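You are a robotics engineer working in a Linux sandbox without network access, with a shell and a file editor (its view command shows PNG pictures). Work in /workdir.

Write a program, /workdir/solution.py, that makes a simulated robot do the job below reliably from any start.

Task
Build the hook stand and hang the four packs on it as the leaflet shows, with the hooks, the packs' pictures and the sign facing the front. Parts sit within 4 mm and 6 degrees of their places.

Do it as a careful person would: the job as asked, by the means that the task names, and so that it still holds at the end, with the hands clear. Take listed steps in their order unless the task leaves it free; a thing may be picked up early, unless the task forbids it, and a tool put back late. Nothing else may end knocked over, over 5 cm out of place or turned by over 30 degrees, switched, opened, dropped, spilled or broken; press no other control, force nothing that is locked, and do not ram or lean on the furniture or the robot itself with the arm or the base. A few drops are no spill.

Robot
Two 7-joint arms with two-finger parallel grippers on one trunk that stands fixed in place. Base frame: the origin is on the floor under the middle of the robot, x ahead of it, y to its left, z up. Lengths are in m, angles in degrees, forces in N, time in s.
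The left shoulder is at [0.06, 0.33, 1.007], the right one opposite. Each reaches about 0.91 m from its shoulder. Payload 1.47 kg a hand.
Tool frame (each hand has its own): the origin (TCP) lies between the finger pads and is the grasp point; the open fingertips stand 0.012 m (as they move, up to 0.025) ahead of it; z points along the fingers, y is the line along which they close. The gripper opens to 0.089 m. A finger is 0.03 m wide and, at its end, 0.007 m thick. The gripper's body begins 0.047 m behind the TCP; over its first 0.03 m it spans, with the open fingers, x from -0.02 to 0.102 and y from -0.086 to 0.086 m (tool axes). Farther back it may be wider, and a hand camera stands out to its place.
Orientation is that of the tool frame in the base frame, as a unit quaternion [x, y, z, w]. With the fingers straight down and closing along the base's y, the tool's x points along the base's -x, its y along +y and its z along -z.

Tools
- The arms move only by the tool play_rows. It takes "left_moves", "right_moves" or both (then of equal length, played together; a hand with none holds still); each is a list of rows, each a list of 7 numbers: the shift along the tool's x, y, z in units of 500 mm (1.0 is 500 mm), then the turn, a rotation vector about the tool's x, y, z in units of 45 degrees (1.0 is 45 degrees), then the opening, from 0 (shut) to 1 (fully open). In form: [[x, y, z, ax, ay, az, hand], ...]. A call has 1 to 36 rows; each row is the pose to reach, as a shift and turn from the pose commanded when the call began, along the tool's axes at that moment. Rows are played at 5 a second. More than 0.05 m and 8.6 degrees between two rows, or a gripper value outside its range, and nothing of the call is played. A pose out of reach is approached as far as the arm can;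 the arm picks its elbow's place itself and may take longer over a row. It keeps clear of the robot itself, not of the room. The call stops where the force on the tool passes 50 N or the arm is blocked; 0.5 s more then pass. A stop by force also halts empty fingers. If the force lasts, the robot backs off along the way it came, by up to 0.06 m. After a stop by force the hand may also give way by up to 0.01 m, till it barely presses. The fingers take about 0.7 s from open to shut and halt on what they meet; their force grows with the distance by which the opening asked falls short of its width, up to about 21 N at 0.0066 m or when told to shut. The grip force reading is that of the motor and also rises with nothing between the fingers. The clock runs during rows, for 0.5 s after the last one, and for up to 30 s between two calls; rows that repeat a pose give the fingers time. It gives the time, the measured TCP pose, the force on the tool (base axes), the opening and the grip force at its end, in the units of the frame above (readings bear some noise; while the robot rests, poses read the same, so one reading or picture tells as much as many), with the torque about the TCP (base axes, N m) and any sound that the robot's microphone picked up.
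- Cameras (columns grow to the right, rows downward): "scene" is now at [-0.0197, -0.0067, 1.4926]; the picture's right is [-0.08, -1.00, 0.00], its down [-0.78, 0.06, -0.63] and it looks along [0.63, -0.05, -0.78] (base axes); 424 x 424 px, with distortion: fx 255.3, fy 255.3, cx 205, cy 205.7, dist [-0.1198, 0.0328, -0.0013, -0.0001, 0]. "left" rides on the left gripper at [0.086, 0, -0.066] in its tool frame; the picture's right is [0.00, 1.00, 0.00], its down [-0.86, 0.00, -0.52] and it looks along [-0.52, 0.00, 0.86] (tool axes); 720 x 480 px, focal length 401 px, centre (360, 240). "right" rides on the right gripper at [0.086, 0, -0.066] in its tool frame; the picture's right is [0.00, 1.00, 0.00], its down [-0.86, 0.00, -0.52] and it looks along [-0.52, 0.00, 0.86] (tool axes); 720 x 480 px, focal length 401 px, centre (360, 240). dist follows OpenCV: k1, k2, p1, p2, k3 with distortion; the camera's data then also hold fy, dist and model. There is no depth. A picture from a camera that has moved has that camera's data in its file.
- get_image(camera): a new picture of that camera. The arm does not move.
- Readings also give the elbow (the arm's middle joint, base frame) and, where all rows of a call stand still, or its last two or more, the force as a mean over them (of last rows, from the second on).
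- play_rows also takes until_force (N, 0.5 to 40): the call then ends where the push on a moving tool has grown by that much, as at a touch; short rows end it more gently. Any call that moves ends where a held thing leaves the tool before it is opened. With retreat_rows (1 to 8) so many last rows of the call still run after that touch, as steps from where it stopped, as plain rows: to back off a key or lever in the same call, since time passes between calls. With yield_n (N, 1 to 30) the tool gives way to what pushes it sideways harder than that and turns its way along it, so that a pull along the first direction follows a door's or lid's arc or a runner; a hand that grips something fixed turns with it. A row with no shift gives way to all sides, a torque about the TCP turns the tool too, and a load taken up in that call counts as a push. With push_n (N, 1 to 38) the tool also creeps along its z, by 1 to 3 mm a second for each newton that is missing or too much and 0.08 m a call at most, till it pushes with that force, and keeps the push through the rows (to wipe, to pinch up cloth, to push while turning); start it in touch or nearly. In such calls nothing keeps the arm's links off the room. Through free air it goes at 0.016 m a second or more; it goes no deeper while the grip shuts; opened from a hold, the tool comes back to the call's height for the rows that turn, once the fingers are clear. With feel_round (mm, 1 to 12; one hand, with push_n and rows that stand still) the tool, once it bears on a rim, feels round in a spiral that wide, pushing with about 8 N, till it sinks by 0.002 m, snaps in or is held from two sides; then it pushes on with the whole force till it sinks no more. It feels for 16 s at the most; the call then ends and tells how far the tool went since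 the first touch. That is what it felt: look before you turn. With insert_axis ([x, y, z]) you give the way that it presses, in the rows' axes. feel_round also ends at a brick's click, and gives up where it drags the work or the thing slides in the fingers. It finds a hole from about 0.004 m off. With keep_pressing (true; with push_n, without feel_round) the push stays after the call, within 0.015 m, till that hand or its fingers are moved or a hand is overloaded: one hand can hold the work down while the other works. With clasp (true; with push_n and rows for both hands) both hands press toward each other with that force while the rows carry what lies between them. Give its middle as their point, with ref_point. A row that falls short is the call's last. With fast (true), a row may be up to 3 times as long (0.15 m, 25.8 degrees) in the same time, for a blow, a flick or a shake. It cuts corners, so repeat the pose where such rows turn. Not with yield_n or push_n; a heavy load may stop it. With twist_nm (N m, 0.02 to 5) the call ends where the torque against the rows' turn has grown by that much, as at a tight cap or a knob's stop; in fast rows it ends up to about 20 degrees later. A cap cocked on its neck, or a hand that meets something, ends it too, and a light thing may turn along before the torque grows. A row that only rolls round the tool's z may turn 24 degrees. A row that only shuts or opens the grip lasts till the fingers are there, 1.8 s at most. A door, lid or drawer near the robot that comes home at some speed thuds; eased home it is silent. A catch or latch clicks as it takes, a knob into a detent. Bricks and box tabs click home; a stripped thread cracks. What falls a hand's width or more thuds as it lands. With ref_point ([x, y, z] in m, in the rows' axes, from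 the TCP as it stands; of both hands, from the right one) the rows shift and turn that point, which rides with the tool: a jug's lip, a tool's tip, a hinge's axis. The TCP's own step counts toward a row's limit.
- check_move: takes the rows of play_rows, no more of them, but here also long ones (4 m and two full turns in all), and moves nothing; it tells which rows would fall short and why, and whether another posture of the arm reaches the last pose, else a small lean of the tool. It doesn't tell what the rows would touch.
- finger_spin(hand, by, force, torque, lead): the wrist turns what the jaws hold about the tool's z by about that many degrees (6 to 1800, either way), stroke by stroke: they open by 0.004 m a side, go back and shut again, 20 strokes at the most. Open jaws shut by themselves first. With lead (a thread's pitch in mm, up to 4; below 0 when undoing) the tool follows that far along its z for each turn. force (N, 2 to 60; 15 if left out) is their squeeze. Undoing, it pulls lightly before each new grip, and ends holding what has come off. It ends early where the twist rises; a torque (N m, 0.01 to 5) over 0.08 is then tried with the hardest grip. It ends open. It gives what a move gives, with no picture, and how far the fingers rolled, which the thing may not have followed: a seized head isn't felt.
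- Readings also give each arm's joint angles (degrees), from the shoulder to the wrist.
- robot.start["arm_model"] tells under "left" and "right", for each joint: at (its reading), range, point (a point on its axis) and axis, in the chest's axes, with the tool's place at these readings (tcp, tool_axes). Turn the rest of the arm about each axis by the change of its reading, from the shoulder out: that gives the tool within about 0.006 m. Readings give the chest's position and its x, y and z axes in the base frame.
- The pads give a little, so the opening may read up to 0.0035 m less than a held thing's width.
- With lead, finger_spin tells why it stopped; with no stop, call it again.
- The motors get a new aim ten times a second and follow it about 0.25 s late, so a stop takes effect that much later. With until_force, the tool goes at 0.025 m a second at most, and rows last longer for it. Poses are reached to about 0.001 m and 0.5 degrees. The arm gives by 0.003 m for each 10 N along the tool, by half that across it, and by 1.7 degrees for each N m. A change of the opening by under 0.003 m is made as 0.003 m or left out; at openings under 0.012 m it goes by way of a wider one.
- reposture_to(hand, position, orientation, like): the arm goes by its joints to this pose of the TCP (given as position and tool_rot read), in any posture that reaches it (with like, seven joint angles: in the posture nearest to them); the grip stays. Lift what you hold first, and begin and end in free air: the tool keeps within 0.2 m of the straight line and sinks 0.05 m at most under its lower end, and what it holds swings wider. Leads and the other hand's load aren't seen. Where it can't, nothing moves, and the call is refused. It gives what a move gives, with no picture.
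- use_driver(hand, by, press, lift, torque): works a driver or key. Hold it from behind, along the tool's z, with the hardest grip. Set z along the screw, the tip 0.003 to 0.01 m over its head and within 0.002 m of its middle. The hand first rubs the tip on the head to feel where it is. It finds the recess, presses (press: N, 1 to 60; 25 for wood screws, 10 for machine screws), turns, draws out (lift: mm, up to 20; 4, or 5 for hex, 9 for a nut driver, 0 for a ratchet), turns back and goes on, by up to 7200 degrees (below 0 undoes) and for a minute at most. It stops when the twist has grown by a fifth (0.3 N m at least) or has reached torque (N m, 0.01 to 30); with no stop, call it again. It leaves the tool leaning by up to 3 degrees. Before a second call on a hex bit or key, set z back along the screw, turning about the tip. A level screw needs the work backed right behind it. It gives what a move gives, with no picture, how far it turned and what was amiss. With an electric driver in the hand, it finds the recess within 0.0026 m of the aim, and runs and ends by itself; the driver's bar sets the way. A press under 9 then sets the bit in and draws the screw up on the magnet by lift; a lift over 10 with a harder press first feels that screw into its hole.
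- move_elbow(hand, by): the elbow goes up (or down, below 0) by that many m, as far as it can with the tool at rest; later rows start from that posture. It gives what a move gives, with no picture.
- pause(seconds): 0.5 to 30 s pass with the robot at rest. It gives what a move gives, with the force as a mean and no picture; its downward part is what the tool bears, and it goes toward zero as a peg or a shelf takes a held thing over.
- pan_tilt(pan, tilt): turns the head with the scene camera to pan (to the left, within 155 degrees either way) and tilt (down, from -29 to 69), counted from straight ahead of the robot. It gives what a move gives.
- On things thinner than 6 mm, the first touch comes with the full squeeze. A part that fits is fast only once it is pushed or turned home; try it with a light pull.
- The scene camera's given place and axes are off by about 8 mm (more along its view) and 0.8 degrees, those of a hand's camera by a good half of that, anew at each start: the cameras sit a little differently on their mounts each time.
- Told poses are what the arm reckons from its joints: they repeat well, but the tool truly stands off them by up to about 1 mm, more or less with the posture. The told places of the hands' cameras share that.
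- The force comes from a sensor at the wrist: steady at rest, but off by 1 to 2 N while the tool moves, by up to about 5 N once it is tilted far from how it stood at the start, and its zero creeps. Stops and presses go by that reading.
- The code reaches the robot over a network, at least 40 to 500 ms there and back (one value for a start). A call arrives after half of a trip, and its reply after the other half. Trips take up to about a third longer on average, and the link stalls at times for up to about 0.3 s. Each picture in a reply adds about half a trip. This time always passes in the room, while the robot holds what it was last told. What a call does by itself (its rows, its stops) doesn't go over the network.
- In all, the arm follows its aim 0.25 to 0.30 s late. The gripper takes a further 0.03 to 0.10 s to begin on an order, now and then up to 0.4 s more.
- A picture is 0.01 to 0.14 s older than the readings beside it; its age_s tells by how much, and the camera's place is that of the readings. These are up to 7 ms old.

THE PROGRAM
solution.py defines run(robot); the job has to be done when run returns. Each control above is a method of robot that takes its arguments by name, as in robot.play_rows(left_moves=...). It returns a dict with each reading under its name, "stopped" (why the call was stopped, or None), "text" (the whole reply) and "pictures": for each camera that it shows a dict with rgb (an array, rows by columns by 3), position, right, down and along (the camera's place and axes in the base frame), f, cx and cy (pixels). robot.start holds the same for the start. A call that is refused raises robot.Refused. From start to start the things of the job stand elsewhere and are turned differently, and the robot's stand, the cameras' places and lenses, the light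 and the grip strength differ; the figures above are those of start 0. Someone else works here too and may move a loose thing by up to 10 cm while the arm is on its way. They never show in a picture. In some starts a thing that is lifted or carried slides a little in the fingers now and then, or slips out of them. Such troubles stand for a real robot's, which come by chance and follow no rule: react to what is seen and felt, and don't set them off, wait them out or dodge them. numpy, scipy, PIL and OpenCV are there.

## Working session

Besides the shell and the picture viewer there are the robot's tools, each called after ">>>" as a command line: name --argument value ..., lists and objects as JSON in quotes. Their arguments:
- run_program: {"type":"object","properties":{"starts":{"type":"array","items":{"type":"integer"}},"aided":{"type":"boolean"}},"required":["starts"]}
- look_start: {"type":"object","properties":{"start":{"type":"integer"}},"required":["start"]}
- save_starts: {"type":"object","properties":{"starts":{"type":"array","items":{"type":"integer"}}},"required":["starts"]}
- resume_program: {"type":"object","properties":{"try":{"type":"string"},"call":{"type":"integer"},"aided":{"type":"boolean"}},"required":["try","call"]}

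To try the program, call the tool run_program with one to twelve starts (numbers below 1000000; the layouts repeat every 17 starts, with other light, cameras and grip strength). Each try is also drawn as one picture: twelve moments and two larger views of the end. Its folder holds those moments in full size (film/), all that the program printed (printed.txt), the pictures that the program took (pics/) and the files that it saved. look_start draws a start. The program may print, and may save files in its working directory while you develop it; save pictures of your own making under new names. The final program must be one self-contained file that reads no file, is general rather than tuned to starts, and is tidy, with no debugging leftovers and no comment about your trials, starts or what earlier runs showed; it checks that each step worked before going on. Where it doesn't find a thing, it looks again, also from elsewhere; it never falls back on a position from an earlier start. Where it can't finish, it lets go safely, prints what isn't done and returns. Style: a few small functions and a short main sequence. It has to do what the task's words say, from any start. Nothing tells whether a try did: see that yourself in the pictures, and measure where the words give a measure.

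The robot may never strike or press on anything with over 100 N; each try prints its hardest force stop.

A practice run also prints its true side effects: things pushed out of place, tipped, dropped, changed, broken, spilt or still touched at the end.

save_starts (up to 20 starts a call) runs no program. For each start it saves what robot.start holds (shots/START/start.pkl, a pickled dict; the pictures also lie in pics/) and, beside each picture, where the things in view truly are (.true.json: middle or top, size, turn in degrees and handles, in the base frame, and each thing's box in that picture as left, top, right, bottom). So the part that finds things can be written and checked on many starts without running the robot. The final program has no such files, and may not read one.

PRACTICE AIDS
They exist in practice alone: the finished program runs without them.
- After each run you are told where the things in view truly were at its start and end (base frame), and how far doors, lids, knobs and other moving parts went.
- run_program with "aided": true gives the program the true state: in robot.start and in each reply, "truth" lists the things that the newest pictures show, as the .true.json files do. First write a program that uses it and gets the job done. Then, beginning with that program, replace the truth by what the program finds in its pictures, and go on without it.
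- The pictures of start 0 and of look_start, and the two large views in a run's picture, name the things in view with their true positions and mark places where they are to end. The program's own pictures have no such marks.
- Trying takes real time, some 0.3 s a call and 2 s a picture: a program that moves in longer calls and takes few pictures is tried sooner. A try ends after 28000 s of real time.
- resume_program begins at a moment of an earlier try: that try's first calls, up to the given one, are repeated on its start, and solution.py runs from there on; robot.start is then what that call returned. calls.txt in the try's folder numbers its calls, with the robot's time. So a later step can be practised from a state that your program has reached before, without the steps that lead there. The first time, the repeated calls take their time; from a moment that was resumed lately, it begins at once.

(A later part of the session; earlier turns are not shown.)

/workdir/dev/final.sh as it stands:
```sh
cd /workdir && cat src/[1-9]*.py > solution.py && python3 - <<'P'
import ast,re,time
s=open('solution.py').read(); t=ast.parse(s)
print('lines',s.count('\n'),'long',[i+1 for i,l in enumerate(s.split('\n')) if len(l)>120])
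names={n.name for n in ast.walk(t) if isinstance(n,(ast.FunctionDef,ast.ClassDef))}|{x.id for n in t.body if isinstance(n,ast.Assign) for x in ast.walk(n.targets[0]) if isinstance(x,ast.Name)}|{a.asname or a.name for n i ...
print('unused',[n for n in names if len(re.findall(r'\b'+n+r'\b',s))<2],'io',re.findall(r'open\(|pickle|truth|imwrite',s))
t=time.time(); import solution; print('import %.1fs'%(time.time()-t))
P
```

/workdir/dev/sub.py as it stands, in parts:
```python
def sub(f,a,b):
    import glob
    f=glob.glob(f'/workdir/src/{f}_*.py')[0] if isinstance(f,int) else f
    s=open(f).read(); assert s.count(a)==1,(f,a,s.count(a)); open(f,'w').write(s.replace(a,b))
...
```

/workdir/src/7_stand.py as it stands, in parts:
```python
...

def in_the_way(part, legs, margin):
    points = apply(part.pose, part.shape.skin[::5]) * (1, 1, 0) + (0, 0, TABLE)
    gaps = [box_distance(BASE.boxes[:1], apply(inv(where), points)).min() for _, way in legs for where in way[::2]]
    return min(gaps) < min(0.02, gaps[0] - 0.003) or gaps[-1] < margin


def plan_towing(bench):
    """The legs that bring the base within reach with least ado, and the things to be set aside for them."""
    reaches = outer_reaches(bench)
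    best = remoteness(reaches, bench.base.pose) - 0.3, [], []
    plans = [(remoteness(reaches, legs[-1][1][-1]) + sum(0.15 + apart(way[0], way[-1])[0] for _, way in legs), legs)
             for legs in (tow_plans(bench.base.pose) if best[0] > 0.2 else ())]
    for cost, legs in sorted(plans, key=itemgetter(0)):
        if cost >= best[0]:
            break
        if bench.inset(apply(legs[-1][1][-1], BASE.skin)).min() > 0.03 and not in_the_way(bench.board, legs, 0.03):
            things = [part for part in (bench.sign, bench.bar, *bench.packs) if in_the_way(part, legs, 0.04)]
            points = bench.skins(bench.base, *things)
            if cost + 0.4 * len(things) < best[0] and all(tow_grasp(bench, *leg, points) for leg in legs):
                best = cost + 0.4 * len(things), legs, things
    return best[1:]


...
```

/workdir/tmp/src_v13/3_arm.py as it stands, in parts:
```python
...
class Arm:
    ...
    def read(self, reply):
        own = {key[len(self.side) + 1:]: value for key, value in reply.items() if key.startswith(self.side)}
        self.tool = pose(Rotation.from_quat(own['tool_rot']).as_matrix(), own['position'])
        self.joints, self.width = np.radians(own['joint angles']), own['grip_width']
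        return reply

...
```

View /workdir/tmp/a.png

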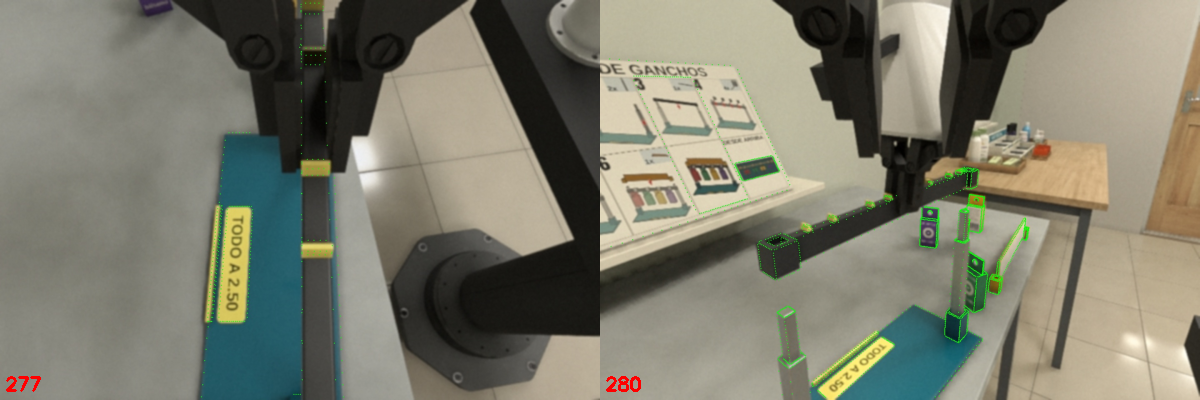

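```bash
cd /workdir && cat > tmp/e.py <<'E'
exec(open('dev/sub.py').read())
s=open('src/7_stand.py').read()
s=s.replace("def in_the_way(part, legs, margin):","def in_the_way(part, legs):").replace("or gaps[-1] < margin","or gaps[-1] < 0.03").replace("legs, 0.03)","legs)").replace("legs, 0.04)","legs)")
open('src/7_stand.py','w').write(s)
E
python3 tmp/e.py; grep -n "in_the_way" src/*.py | cut -c1-150; (sh dev/dry.sh 0 1 2 3 4 5 6 7 8 9 10 11 12 13 14 15 16 > tmp/dryall.txt 2>&1 &); sleep 560; cat tmp/dryall.txt | tr -d '.' | sed 's/sss//g' | cut -c1-260
```

```text
src/7_stand.py:60:def in_the_way(part, legs):
src/7_stand.py:75:        if bench.inset(apply(legs[-1][1][-1], BASE.skin)).min() > 0.03 and not in_the_way(bench.board, legs):
src/7_stand.py:76:            things = [part for part in (bench.sign, bench.bar, *bench.packs) if in_the_way(part, legs)]
src/7_stand.py:103:        if part.holder or in_the_way(part, legs):
src/7_stand.py:105:        return not in_the_way(part, legs)
0  TOW1637 sign:r0@-0 cros:r0@-0 yell:r0 gree:r0 base:r20 base:r40 base:l0 TOW08 post:l10 post:l30 cros:r0@-0 hook:l2 hook:l10 hook:l20 hook:l20 gree:r10 red:r0 yell:r0 purp:r0 sign:r0@-0 69s remote 0809
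1  TOW16 cros:l0@-66 base:l0 TOW03 post:l10 post:l20 cros:l10@-3 hook:l2 hook:l2 hook:l10 hook:l20 red:l10 purp:r20 yell:r20 gree:r30 sign:l10@-1 39s remote 0329
2  TOW459 cros:r0@-0 base:l10 base:r0 TOW04 post:l20 post:l30 cros:r10@-3 hook:l10 hook:l10 hook:l10 hook:l10 yell:r0 purp:r0 gree:r20 red:r20 sign:r10@1 56s remote 0404
3  TOW1008 sign:l0@-0 cros:r0@-0 yell:r0 base:r0 base:l0 TOW07 post:l30 post:l30 cros:r0@-0 hook:l10 hook:l10 hook:l20 hook:l20 yell:r10 red:r8 gree:r10 purp:r8 sign:l10@1 56s remote 0691
4  TOW1587 cros:r0@-0 base:l10 base:r10 base:l0 TOW03 post:l0 post:l20 cros:r0@-0 hook:l2 hook:l2 hook:l10 hook:r2 red:r0 yell:r10 gree:r10 purp:r0 sign:r0@-0 46s remote 0339
5  TOW1585 sign:r0@-0 cros:r0@-0 base:r20 base:r20 TOW06 post:l30 post:l30 cros:r0@-0 hook:l2 hook:l2 hook:l10 hook:l10 hook:r6 yell:r10 gree:r0 red:r10 purp:r10 sign:r0@-0 61s remote 0648
6  TOW521 cros:r0@-0 base:l0 TOW05 post:l0 post:l30 cros:r0@-0 hook:l2 hook:l10 hook:l10 hook:r2 yell:r10 gree:r10 red:r0 purp:r0 sign:r0@-0 45s remote 0529
7  TOW214 cros:r0@-0 base:l50 TOW02 post:l0 post:l20 cros:r10@3 hook:l2 hook:l10 hook:l10 hook:l10 gree:r0 yell:r0 purp:r10 red:r10 sign:r10@1 68s remote 0224
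8  TOW1607 sign:r0@-0 cros:l10@3 yell:r0 base:l10 base:l10 base:l0 TOW06 post:l0 post:l10 cros:l10@3 hook:l2 hook:l2 hook:l2 hook:l2 yell:l0 red:r0 gree:r10 purp:r10 purp:l0 sign:r20@-2 87s remote 0607
9  TOW06 post:l0 post:l10 cros:l10@-108 hook:l2 hook:l2 hook:l2 hook:l10 red:r0 gree:r0 purp:r0 yell:l13 sign:r0@-0 64s remote 0561
10  TOW519 base:r30 TOW09 post:l10 post:l10 cros:l8@-0 hook:l2 hook:l2 hook:l10 hook:l10 red:r0 yell:r10 gree:r0 purp:r0 purp:l0 sign:l10@1 54s remote 0882
11  TOW09 post:l10 post:l30 cros:r10@3 hook:l10 hook:l10 hook:l20 hook:l30 purp:r0 yell:r0 gree:r0 red:r10 sign:r10@1 28s remote 0897
12  TOW654 sign:r10@1 cros:r0@-0 base:l50 TOW15 gree:r0 base:r0 base:l20 TOW03 post:l10 post:l20 cros:r10@-3 hook:l2 hook:l2 hook:l10 hook:l10 yell:r0 gree:r10 red:r10 purp:r16 sign:r10@1 91s remote 0313
13  TOW1099 sign:r0@-0 cros:r0@-0 base:r20 base:r30 base:r0 TOW05 post:l10 post:l20 cros:r0@-0 hook:l2 hook:l10 hook:l10 hook:l20 yell:r0 gree:r0 red:r0 purp:r10 sign:r0@-0 74s remote 0511
14  TOW17 cros:r0@-0 base:l0 TOW03 post:l0 post:l30 cros:l10@-3 hook:l2 hook:l2 hook:l10 hook:l20 red:r10 gree:r10 yell:r20 purp:r20 sign:l10@-1 34s remote 0330
15  TOW1494 sign:l0@-0 cros:l0@-0 base:l10 base:l10 TOW02 post:l10 post:l20 cros:l0@-0 hook:l2 hook:l2 hook:l10 hook:l10 red:r0 yell:r0 gree:r10 purp:r0 sign:l10@1 40s remote 0150
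16  TOW373 cros:l0@-0 base:l10 TOW05 post:l30 post:l30 cros:l10@-3 hook:l2 hook:l2 hook:l10 hook:l10 yell:l20 gree:r20 purp:r20 red:r10 sign:l10@-1 31s remote 0455
```

```bash
cd /workdir && sh dev/final.sh; cp solution.py tmp/solution_v14_final.py
```

```text
lines 1842 long []
unused ['run'] io []
import 1.2s
```

>>> run_program --starts '[160,161,162,163,164,165,166,167,168,169,170,171]'

```text
start 160: the program ran to its end; ended at 863 s after 516 calls; force stops 0; side effects: none; picture: runs/060_start160/film.png
truly, at the start (base frame, m): stand base middle [0.673, -0.027, 0.765], turned -145.0 degrees; stand post middle [0.649, 0.325, 0.853], turned -117.0 degrees; stand post middle [0.607, 0.245, 0.853], turned -117.0 degrees; cross bar middle [0.46, -0.124, 0.753], turned -96.0 degrees; display hook middle [0.568, 0.398, 0.78], turned -117.0 degrees; display hook middle [0.546, 0.355, 0.78], turned -117.0 degrees; display hook middle [0.524, 0.313, 0.78], turned -117.0 degrees; display hook middle [0.502, 0.27, 0.78], turned -117.0 degrees; hair tie pack middle [0.531, -0.414, 0.788], turned -143.0 degrees; dental floss pack middle [0.626, -0.219, 0.788], turned -63.0 degrees; plaster pack middle [0.449, -0.35, 0.788], turned -136.0 degrees; lip balm pack middle [0.716, -0.31, 0.788], turned -93.0 degrees; offer sign middle [0.387, -0.09, 0.769], turned -82.0 degrees; parts board middle [0.575, 0.313, 0.765], turned -117.0 degrees
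truly, at the end (base frame, m): stand base middle [0.564, -0.009, 0.765], turned -107.0 degrees; stand post middle [0.631, 0.112, 0.849], turned -107.0 degrees; stand post middle [0.553, -0.147, 0.849], turned -107.0 degrees; cross bar middle [0.591, -0.017, 0.921], turned -107.0 degrees; display hook middle [0.534, -0.103, 0.919], turned -107.0 degrees; display hook middle [0.553, -0.039, 0.919], turned -107.0 degrees; display hook middle [0.572, 0.024, 0.919], turned -107.0 degrees; display hook middle [0.591, 0.087, 0.919], turned -107.0 degrees; hair tie pack middle [0.584, 0.089, 0.875], turned -107.0 degrees; dental floss pack middle [0.565, 0.026, 0.875], turned -107.0 degrees; plaster pack middle [0.546, -0.038, 0.875], turned -107.0 degrees; lip balm pack middle [0.528, -0.101, 0.875], turned -107.0 degrees; offer sign middle [0.591, -0.017, 0.959], turned -107.0 degrees
Trying again: no hand gets at the socket.

start 161: the program ran to its end; ended at 947 s after 562 calls; force stops 0; side effects: none; picture: runs/060_start161/film.png
truly, at the start (base frame, m): stand base middle [0.741, 0.127, 0.765], turned 77.0 degrees; stand post middle [0.694, 0.453, 0.853], turned -124.0 degrees; stand post middle [0.643, 0.379, 0.853], turned -124.0 degrees; cross bar middle [0.587, 0.093, 0.753], turned 101.0 degrees; display hook middle [0.622, 0.535, 0.78], turned -124.0 degrees; display hook middle [0.595, 0.495, 0.78], turned -124.0 degrees; display hook middle [0.568, 0.456, 0.78], turned -124.0 degrees; display hook middle [0.541, 0.416, 0.78], turned -124.0 degrees; hair tie pack middle [0.53, -0.18, 0.788], turned -53.0 degrees; dental floss pack middle [0.661, -0.097, 0.788], turned -97.0 degrees; plaster pack middle [0.59, -0.09, 0.788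], turned -109.0 degrees; lip balm pack middle [0.703, -0.298, 0.788], turned 72.0 degrees; offer sign middle [0.505, 0.102, 0.769], turned -91.0 degrees; parts board middle [0.619, 0.45, 0.765], turned -124.0 degrees
truly, at the end (base frame, m): stand base middle [0.564, 0.123, 0.765], turned 76.0 degrees; stand post middle [0.502, 0.0, 0.849], turned -104.0 degrees; stand post middle [0.569, 0.261, 0.849], turned -104.0 degrees; cross bar middle [0.537, 0.13, 0.921], turned 76.0 degrees; display hook middle [0.59, 0.218, 0.919], turned 76.0 degrees; display hook middle [0.574, 0.154, 0.919], turned 76.0 degrees; display hook middle [0.557, 0.09, 0.919], turned 76.0 degrees; display hook middle [0.541, 0.027, 0.919], turned 76.0 degrees; hair tie pack middle [0.546, 0.025, 0.874], turned 75.0 degrees; dental floss pack middle [0.564, 0.088, 0.874], turned 75.0 degrees; plaster pack middle [0.579, 0.153, 0.874], turned 75.0 degrees; lip balm pack middle [0.596, 0.216, 0.874], turned 76.0 degrees; offer sign middle [0.537, 0.131, 0.959], turned 76.0 degrees
Trying again: the cross bar is not where it was.

start 162: the program ran to its end; ended at 752 s after 415 calls; force stops 0; side effects: none; picture: runs/060_start162/film.png
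truly, at the start (base frame, m): stand base middle [0.533, -0.011, 0.765], turned 89.0 degrees; stand post middle [0.562, 0.37, 0.853], turned -109.0 degrees; stand post middle [0.533, 0.284, 0.853], turned -109.0 degrees; cross bar middle [0.774, 0.11, 0.753], turned -66.0 degrees; display hook middle [0.47, 0.429, 0.78], turned -109.0 degrees; display hook middle [0.455, 0.384, 0.78], turned -109.0 degrees; display hook middle [0.44, 0.338, 0.78], turned -109.0 degrees; display hook middle [0.424, 0.293, 0.78], turned -109.0 degrees; hair tie pack middle [0.589, -0.242, 0.788], turned 57.0 degrees; dental floss pack middle [0.674, -0.252, 0.788], turned -48.0 degrees; plaster pack middle [0.42, -0.134, 0.788], turned -21.0 degrees; lip balm pack middle [0.684, -0.191, 0.788], turned -99.0 degrees; offer sign middle [0.366, 0.058, 0.769], turned -88.0 degrees; parts board middle [0.49, 0.346, 0.765], turned -109.0 degrees
truly, at the end (base frame, m): stand base middle [0.533, -0.011, 0.765], turned 89.0 degrees; stand post middle [0.501, -0.146, 0.849], turned -91.0 degrees; stand post middle [0.506, 0.124, 0.849], turned -91.0 degrees; cross bar middle [0.505, -0.011, 0.921], turned -91.0 degrees; display hook middle [0.537, 0.087, 0.919], turned 89.0 degrees; display hook middle [0.536, 0.022, 0.919], turned 89.0 degrees; display hook middle [0.534, -0.044, 0.919], turned 89.0 degrees; display hook middle [0.533, -0.111, 0.919], turned 89.0 degrees; hair tie pack middle [0.54, -0.111, 0.874], turned 89.0 degrees; dental floss pack middle [0.541, -0.045, 0.874], turned 89.0 degrees; plaster pack middle [0.542, 0.022, 0.874], turned 89.0 degrees; lip balm pack middle [0.542, 0.087, 0.874], turned 89.0 degrees; offer sign middle [0.506, -0.01, 0.959], turned 89.0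 degrees; parts board middle [0.489, 0.347, 0.765], turned -109.0 degrees

start 163: the program ran to its end; ended at 817 s after 465 calls; force stops 0; side effects: none; picture: runs/060_start163/film.png
truly, at the start (base frame, m): stand base middle [0.684, -0.01, 0.765], turned 126.0 degrees; stand post middle [0.672, 0.454, 0.853], turned -61.0 degrees; stand post middle [0.716, 0.376, 0.853], turned -61.0 degrees; cross bar middle [0.475, 0.053, 0.753], turned -93.0 degrees; display hook middle [0.567, 0.427, 0.78], turned -61.0 degrees; display hook middle [0.591, 0.385, 0.78], turned -61.0 degrees; display hook middle [0.614, 0.343, 0.78], turned -61.0 degrees; display hook middle [0.638, 0.301, 0.78], turned -61.0 degrees; hair tie pack middle [0.399, -0.205, 0.788], turned -49.0 degrees; dental floss pack middle [0.708, -0.246, 0.788], turned -95.0 degrees; plaster pack middle [0.514, -0.214, 0.788], turned -86.0 degrees; lip balm pack middle [0.672, -0.313, 0.788], turned -94.0 degrees; offer sign middle [0.421, 0.078, 0.769], turned -93.0 degrees; parts board middle [0.642, 0.386, 0.765], turned -61.0 degrees
truly, at the end (base frame, m): stand base middle [0.581, 0.015, 0.765], turned 86.0 degrees; stand post middle [0.543, -0.117, 0.849], turned -94.0 degrees; stand post middle [0.561, 0.152, 0.849], turned -94.0 degrees; cross bar middle [0.553, 0.017, 0.921], turned -94.0 degrees; display hook middle [0.59, 0.113, 0.919], turned 86.0 degrees; display hook middle [0.586, 0.049, 0.919], turned 86.0 degrees; display hook middle [0.581, -0.019, 0.919], turned 86.0 degrees; display hook middle [0.577, -0.085, 0.919], turned 86.0 degrees; hair tie pack middle [0.581, -0.085, 0.874], turned 86.0 degrees; dental floss pack middle [0.587, -0.019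, 0.874], turned 87.0 degrees; plaster pack middle [0.589, 0.049, 0.874], turned 87.0 degrees; lip balm pack middle [0.596, 0.112, 0.874], turned 86.0 degrees; offer sign middle [0.554, 0.017, 0.959], turned 86.0 degrees

start 164: the program ran to its end; ended at 695 s after 453 calls; force stops 0; side effects: none; picture: runs/060_start164/film.png
truly, at the start (base frame, m): stand base middle [0.575, -0.044, 0.765], turned -98.0 degrees; stand post middle [0.673, 0.314, 0.853], turned -90.0 degrees; stand post middle [0.674, 0.224, 0.853], turned -90.0 degrees; cross bar middle [0.444, 0.025, 0.753], turned -91.0 degrees; display hook middle [0.568, 0.341, 0.78], turned -90.0 degrees; display hook middle [0.568, 0.293, 0.78], turned -90.0 degrees; display hook middle [0.569, 0.245, 0.78], turned -90.0 degrees; display hook middle [0.569, 0.197, 0.78], turned -90.0 degrees; hair tie pack middle [0.457, -0.39, 0.788], turned -101.0 degrees; dental floss pack middle [0.572, -0.29, 0.788], turned 130.0 degrees; plaster pack middle [0.407, -0.261, 0.788], turned -135.0 degrees; lip balm pack middle [0.635, -0.297, 0.788], turned -83.0 degrees; offer sign middle [0.374, 0.022, 0.769], turned -85.0 degrees; parts board middle [0.614, 0.269, 0.765], turned -90.0 degrees
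truly, at the end (base frame, m): stand base middle [0.575, -0.044, 0.765], turned -98.0 degrees; stand post middle [0.622, 0.086, 0.849], turned -98.0 degrees; stand post middle [0.586, -0.182, 0.849], turned -98.0 degrees; cross bar middle [0.603, -0.048, 0.921], turned -98.0 degrees; display hook middle [0.56, -0.141, 0.919], turned -98.0 degrees; display hook middle [0.569, -0.076, 0.919], turned -98.0 degrees; display hook middle [0.578, -0.011, 0.919], turned -98.0 degrees; display hook middle [0.586, 0.054, 0.919], turned -98.0 degrees; hair tie pack middle [0.583, 0.054, 0.874], turned -98.0 degrees; dental floss pack middle [0.573, -0.011, 0.874], turned -99.0 degrees; plaster pack middle [0.563, -0.075, 0.874], turned -98.0 degrees; lip balm pack middle [0.555, -0.14, 0.874], turned -98.0 degrees; offer sign middle [0.603, -0.049, 0.959], turned -98.0 degrees

start 165: the program ran to its end; ended at 746 s after 471 calls; force stops 0; side effects: none; picture: runs/060_start165/film.png
truly, at the start (base frame, m): stand base middle [0.695, -0.008, 0.765], turned -175.0 degrees; stand post middle [0.691, 0.401, 0.853], turned -62.0 degrees; stand post middle [0.733, 0.322, 0.853], turned -62.0 degrees; cross bar middle [0.441, 0.002, 0.753], turned -90.0 degrees; display hook middle [0.585, 0.375, 0.78], turned -62.0 degrees; display hook middle [0.608, 0.333, 0.78], turned -62.0 degrees; display hook middle [0.63, 0.291, 0.78], turned -62.0 degrees; display hook middle [0.653, 0.248, 0.78], turned -62.0 degrees; hair tie pack middle [0.504, -0.272, 0.788], turned -102.0 degrees; dental floss pack middle [0.572, -0.163, 0.788], turned -82.0 degrees; plaster pack middle [0.66, -0.295, 0.788], turned -118.0 degrees; lip balm pack middle [0.799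, -0.328, 0.788], turned 38.0 degrees; offer sign middle [0.487, 0.039, 0.769], turned 86.0 degrees
truly, at the end (base frame, m): stand base middle [0.623, 0.057, 0.765], turned -145.0 degrees; stand post middle [0.75, 0.109, 0.849], turned -55.0 degrees; stand post middle [0.528, -0.044, 0.849], turned -145.0 degrees; cross bar middle [0.639, 0.034, 0.921], turned -145.0 degrees; display hook middle [0.541, 0.002, 0.919], turned -145.0 degrees; display hook middle [0.595, 0.04, 0.919], turned -145.0 degrees; display hook middle [0.65, 0.078, 0.919], turned -145.0 degrees; display hook middle [0.704, 0.115, 0.919], turned -145.0 degrees; hair tie pack middle [0.699, 0.121, 0.874], turned -145.0 degrees; dental floss pack middle [0.646, 0.083, 0.874], turned -145.0 degrees; plaster pack middle [0.592, 0.044, 0.874], turned -145.0 degrees; lip balm pack middle [0.538, 0.006, 0.874], turned -145.0 degrees; offer sign middle [0.639, 0.034, 0.959], turned -145.0 degrees

start 166: the program ran to its end; ended at 842 s after 512 calls; force stops 0; side effects: none; picture: runs/060_start166/film.png
truly, at the start (base frame, m): stand base middle [0.739, -0.115, 0.765], turned -90.0 degrees; stand post middle [0.679, 0.297, 0.853], turned -66.0 degrees; stand post middle [0.716, 0.215, 0.853], turned -66.0 degrees; cross bar middle [0.546, -0.114, 0.753], turned -103.0 degrees; display hook middle [0.572, 0.279, 0.78], turned -66.0 degrees; display hook middle [0.592, 0.235, 0.78], turned -66.0 degrees; display hook middle [0.611, 0.192, 0.78], turned -66.0 degrees; display hook middle [0.63, 0.148, 0.78], turned -66.0 degrees; hair tie pack middle [0.654, -0.346, 0.788], turned -85.0 degrees; dental floss pack middle [0.601, -0.355, 0.788], turned -90.0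 degrees; plaster pack middle [0.535, -0.311, 0.788], turned -117.0 degrees; lip balm pack middle [0.715, -0.332, 0.788], turned -50.0 degrees; offer sign middle [0.453, -0.153, 0.769], turned -82.0 degrees; parts board middle [0.643, 0.232, 0.765], turned -66.0 degrees
truly, at the end (base frame, m): stand base middle [0.502, -0.076, 0.765], turned -88.0 degrees; stand post middle [0.526, 0.06, 0.849], turned -88.0 degrees; stand post middle [0.537, -0.21, 0.849], turned -88.0 degrees; cross bar middle [0.531, -0.075, 0.921], turned -88.0 degrees; display hook middle [0.505, -0.174, 0.919], turned -88.0 degrees; display hook middle [0.502, -0.108, 0.919], turned -88.0 degrees; display hook middle [0.499, -0.044, 0.919], turned -88.0 degrees; display hook middle [0.496, 0.023, 0.919], turned -88.0 degrees; hair tie pack middle [0.491, 0.023, 0.874], turned -87.0 degrees; dental floss pack middle [0.494, -0.045, 0.874], turned -88.0 degrees; plaster pack middle [0.497, -0.109, 0.874], turned -87.0 degrees; lip balm pack middle [0.501, -0.174, 0.874], turned -87.0 degrees; offer sign middle [0.53, -0.075, 0.959], turned -88.0 degrees

start 167: the program ran to its end; ended at 760 s after 439 calls; force stops 0; side effects: none; picture: runs/060_start167/film.png
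truly, at the start (base frame, m): stand base middle [0.688, 0.024, 0.765], turned -32.0 degrees; stand post middle [0.652, 0.407, 0.853], turned -58.0 degrees; stand post middle [0.699, 0.33, 0.853], turned -58.0 degrees; cross bar middle [0.46, -0.028, 0.753], turned -88.0 degrees; display hook middle [0.548, 0.375, 0.78], turned -58.0 degrees; display hook middle [0.573, 0.334, 0.78], turned -58.0 degrees; display hook middle [0.598, 0.293, 0.78], turned -58.0 degrees; display hook middle [0.623, 0.252, 0.78], turned -58.0 degrees; hair tie pack middle [0.421, -0.334, 0.788], turned -54.0 degrees; dental floss pack middle [0.578, -0.234, 0.788], turned -124.0 degrees; plaster pack middle [0.551, -0.311, 0.788], turned -87.0 degrees; lip balm pack middle [0.685, -0.283, 0.788], turned -88.0 degrees; offer sign middle [0.399, 0.167, 0.769], turned 85.0 degrees; parts board middle [0.624, 0.337, 0.765], turned -58.0 degrees
truly, at the end (base frame, m): stand base middle [0.606, 0.071, 0.765], turned -27.0 degrees; stand post middle [0.498, 0.158, 0.849], turned -27.0 degrees; stand post middle [0.739, 0.036, 0.849], turned -27.0 degrees; cross bar middle [0.618, 0.096, 0.921], turned -27.0 degrees; display hook middle [0.694, 0.024, 0.919], turned -27.0 degrees; display hook middle [0.634, 0.054, 0.919], turned -27.0 degrees; display hook middle [0.576, 0.084, 0.919], turned -27.0 degrees; display hook middle [0.517, 0.113, 0.919], turned -27.0 degrees; hair tie pack middle [0.514, 0.107, 0.874], turned -27.0 degrees; dental floss pack middle [0.573, 0.078, 0.874], turned -27.0 degrees; plaster pack middle [0.631, 0.048, 0.874], turned -27.0 degrees; lip balm pack middle [0.692, 0.019, 0.874], turned -27.0 degrees; offer sign middle [0.619, 0.095, 0.959], turned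 -27.0 degrees

start 168: the program ran to its end; ended at 748 s after 479 calls; force stops 0; side effects: none; picture: runs/060_start168/film.png
truly, at the start (base frame, m): stand base middle [0.761, 0.05, 0.765], turned 37.0 degrees; stand post middle [0.726, 0.385, 0.853], turned -87.0 degrees; stand post middle [0.73, 0.295, 0.853], turned -87.0 degrees; cross bar middle [0.541, 0.07, 0.753], turned -85.0 degrees; display hook middle [0.619, 0.407, 0.78], turned -87.0 degrees; display hook middle [0.622, 0.359, 0.78], turned -87.0 degrees; display hook middle [0.624, 0.311, 0.78], turned -87.0 degrees; display hook middle [0.626, 0.263, 0.78], turned -87.0 degrees; hair tie pack middle [0.559, -0.412, 0.788], turned 96.0 degrees; dental floss pack middle [0.727, -0.26, 0.788], turned -77.0 degrees; plaster pack middle [0.676, -0.325, 0.788], turned -82.0 degrees; lip balm pack middle [0.719, -0.409, 0.788], turned -120.0 degrees; offer sign middle [0.45, 0.093, 0.769], turned -76.0 degrees; parts board middle [0.668, 0.337, 0.765], turned -87.0 degrees
truly, at the end (base frame, m): stand base middle [0.528, -0.067, 0.765], turned 80.0 degrees; stand post middle [0.476, -0.195, 0.849], turned -100.0 degrees; stand post middle [0.524, 0.071, 0.849], turned -100.0 degrees; cross bar middle [0.5, -0.062, 0.921], turned -100.0 degrees; display hook middle [0.548, 0.029, 0.919], turned 80.0 degrees; display hook middle [0.536, -0.036, 0.919], turned 80.0 degrees; display hook middle [0.524, -0.101, 0.919], turned 80.0 degrees; display hook middle [0.513, -0.166, 0.919], turned 80.0 degrees; hair tie pack middle [0.52, -0.166, 0.874], turned 80.0 degrees; dental floss pack middle [0.531, -0.102, 0.874], turned 80.0 degrees; plaster pack middle [0.541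, -0.037, 0.874], turned 80.0 degrees; lip balm pack middle [0.553, 0.028, 0.874], turned 80.0 degrees; offer sign middle [0.501, -0.062, 0.959], turned 80.0 degrees

start 169: the program ran to its end; ended at 871 s after 531 calls; force stops 0; side effects: none; picture: runs/060_start169/film.png
truly, at the start (base frame, m): stand base middle [0.71, 0.088, 0.765], turned -74.0 degrees; stand post middle [0.805, 0.441, 0.853], turned -94.0 degrees; stand post middle [0.799, 0.351, 0.853], turned -94.0 degrees; cross bar middle [0.574, 0.127, 0.753], turned -92.0 degrees; display hook middle [0.702, 0.474, 0.78], turned -94.0 degrees; display hook middle [0.699, 0.426, 0.78], turned -94.0 degrees; display hook middle [0.696, 0.378, 0.78], turned -94.0 degrees; display hook middle [0.693, 0.33, 0.78], turned -94.0 degrees; hair tie pack middle [0.715, -0.319, 0.788], turned 59.0 degrees; dental floss pack middle [0.666, -0.194, 0.788], turned -64.0 degrees; plaster pack middle [0.566, -0.145, 0.788], turned -133.0 degrees; lip balm pack middle [0.763, -0.203, 0.788], turned -92.0 degrees; offer sign middle [0.483, 0.007, 0.769], turned 97.0 degrees
truly, at the end (base frame, m): stand base middle [0.633, 0.061, 0.765], turned -49.0 degrees; stand post middle [0.567, 0.183, 0.849], turned -49.0 degrees; stand post middle [0.743, -0.022, 0.849], turned -139.0 degrees; cross bar middle [0.654, 0.079, 0.921], turned -49.0 degrees; display hook middle [0.696, -0.015, 0.919], turned -49.0 degrees; display hook middle [0.654, 0.034, 0.919], turned -49.0 degrees; display hook middle [0.61, 0.084, 0.919], turned -49.0 degrees; display hook middle [0.567, 0.134, 0.919], turned -49.0 degrees; hair tie pack middle [0.564, 0.131, 0.875], turned -49.0 degrees; dental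 floss pack middle [0.606, 0.08, 0.875], turned -49.0 degrees; plaster pack middle [0.649, 0.03, 0.875], turned -49.0 degrees; lip balm pack middle [0.692, -0.02, 0.875], turned -49.0 degrees; offer sign middle [0.653, 0.08, 0.959], turned -49.0 degrees
Trying again: the left arm was stopped (left hand): the held thing left the tool; the commanded pose is now the measured one.

start 170: the program ran to its end; ended at 927 s after 541 calls; force stops 0; side effects: none; picture: runs/060_start170/film.png
truly, at the start (base frame, m): stand base middle [0.814, -0.133, 0.765], turned 122.0 degrees; stand post middle [0.625, 0.32, 0.853], turned -61.0 degrees; stand post middle [0.668, 0.241, 0.853], turned -61.0 degrees; cross bar middle [0.615, -0.059, 0.753], turned 80.0 degrees; display hook middle [0.519, 0.294, 0.78], turned -61.0 degrees; display hook middle [0.542, 0.251, 0.78], turned -61.0 degrees; display hook middle [0.565, 0.209, 0.78], turned -61.0 degrees; display hook middle [0.588, 0.167, 0.78], turned -61.0 degrees; hair tie pack middle [0.586, -0.497, 0.788], turned -73.0 degrees; dental floss pack middle [0.639, -0.285, 0.788], turned 177.0 degrees; plaster pack middle [0.553, -0.254, 0.788], turned -78.0 degrees; lip balm pack middle [0.663, -0.476, 0.788], turned -167.0 degrees; offer sign middle [0.503, -0.126, 0.769], turned 89.0 degrees; parts board middle [0.594, 0.252, 0.765], turned -61.0 degrees
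truly, at the end (base frame, m): stand base middle [0.578, -0.097, 0.765], turned 100.0 degrees; stand post middle [0.574, -0.235, 0.849], turned -80.0 degrees; stand post middle [0.526, 0.031, 0.849], turned -80.0 degrees; cross bar middle [0.551, -0.102, 0.921], turned 100.0 degrees; display hook middle [0.563, 0.001, 0.919], turned 100.0 degrees; display hook middle [0.575, -0.064, 0.919], turned 100.0 degrees; display hook middle [0.587, -0.129, 0.919], turned 100.0 degrees; display hook middle [0.598, -0.194, 0.919], turned 100.0 degrees; hair tie pack middle [0.606, -0.192, 0.874], turned 100.0 degrees; dental floss pack middle [0.594, -0.127, 0.874], turned 100.0 degrees; plaster pack middle [0.583, -0.063, 0.874], turned 100.0 degrees; lip balm pack middle [0.569, 0.003, 0.874], turned 100.0 degrees; offer sign middle [0.552, -0.101, 0.959], turned 100.0 degrees

start 171: the program ran to its end; ended at 1339 s after 777 calls; force stops 0; side effects: none; picture: runs/060_start171/film.png
truly, at the start (base frame, m): stand base middle [0.672, 0.102, 0.765], turned -67.0 degrees; stand post middle [0.629, 0.533, 0.853], turned -68.0 degrees; cross bar middle [0.516, 0.104, 0.753], turned -94.0 degrees; display hook middle [0.522, 0.519, 0.78], turned -68.0 degrees; display hook middle [0.54, 0.474, 0.78], turned -68.0 degrees; display hook middle [0.558, 0.43, 0.78], turned -68.0 degrees; display hook middle [0.576, 0.385, 0.78], turned -68.0 degrees; hair tie pack middle [0.527, -0.164, 0.788], turned -85.0 degrees; dental floss pack middle [0.744, -0.161, 0.788], turned -128.0 degrees; plaster pack middle [0.627, -0.137, 0.788], turned 34.0 degrees; lip balm pack middle [0.644, -0.292, 0.788], turned -47.0 degrees; offer sign middle [0.457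, 0.033, 0.769], turned 91.0 degrees; parts board middle [0.591, 0.469, 0.765], turned -68.0 degrees
truly, at the end (base frame, m): stand base middle [0.583, 0.127, 0.765], turned -74.0 degrees; stand post middle [0.573, 0.265, 0.849], turned -74.0 degrees; stand post middle [0.649, 0.006, 0.849], turned -74.0 degrees; cross bar middle [0.61, 0.135, 0.921], turned -74.0 degrees; display hook middle [0.608, 0.032, 0.919], turned -74.0 degrees; display hook middle [0.59, 0.096, 0.919], turned -74.0 degrees; display hook middle [0.572, 0.157, 0.919], turned -74.0 degrees; display hook middle [0.553, 0.222, 0.919], turned -74.0 degrees; hair tie pack middle [0.547, 0.22, 0.874], turned -74.0 degrees; dental floss pack middle [0.566, 0.156, 0.874], turned -74.0 degrees; plaster pack middle [0.584, 0.094, 0.874], turned -74.0 degrees; lip balm pack middle [0.602, 0.031, 0.874], turned -73.0 degrees; offer sign middle [0.609, 0.135, 0.959], turned -74.0 degrees
Trying again: the left arm was stopped (left hand): the held thing left the tool; the commanded pose is now the measured one.
Trying again: no grasp takes the cross bar toward its place.
Trying again: the left arm was stopped (left hand): the held thing left the tool; the commanded pose is now the measured one.
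Trying again: the right arm was stopped (right hand): the held thing left the tool; the commanded pose is now the measured one.
```

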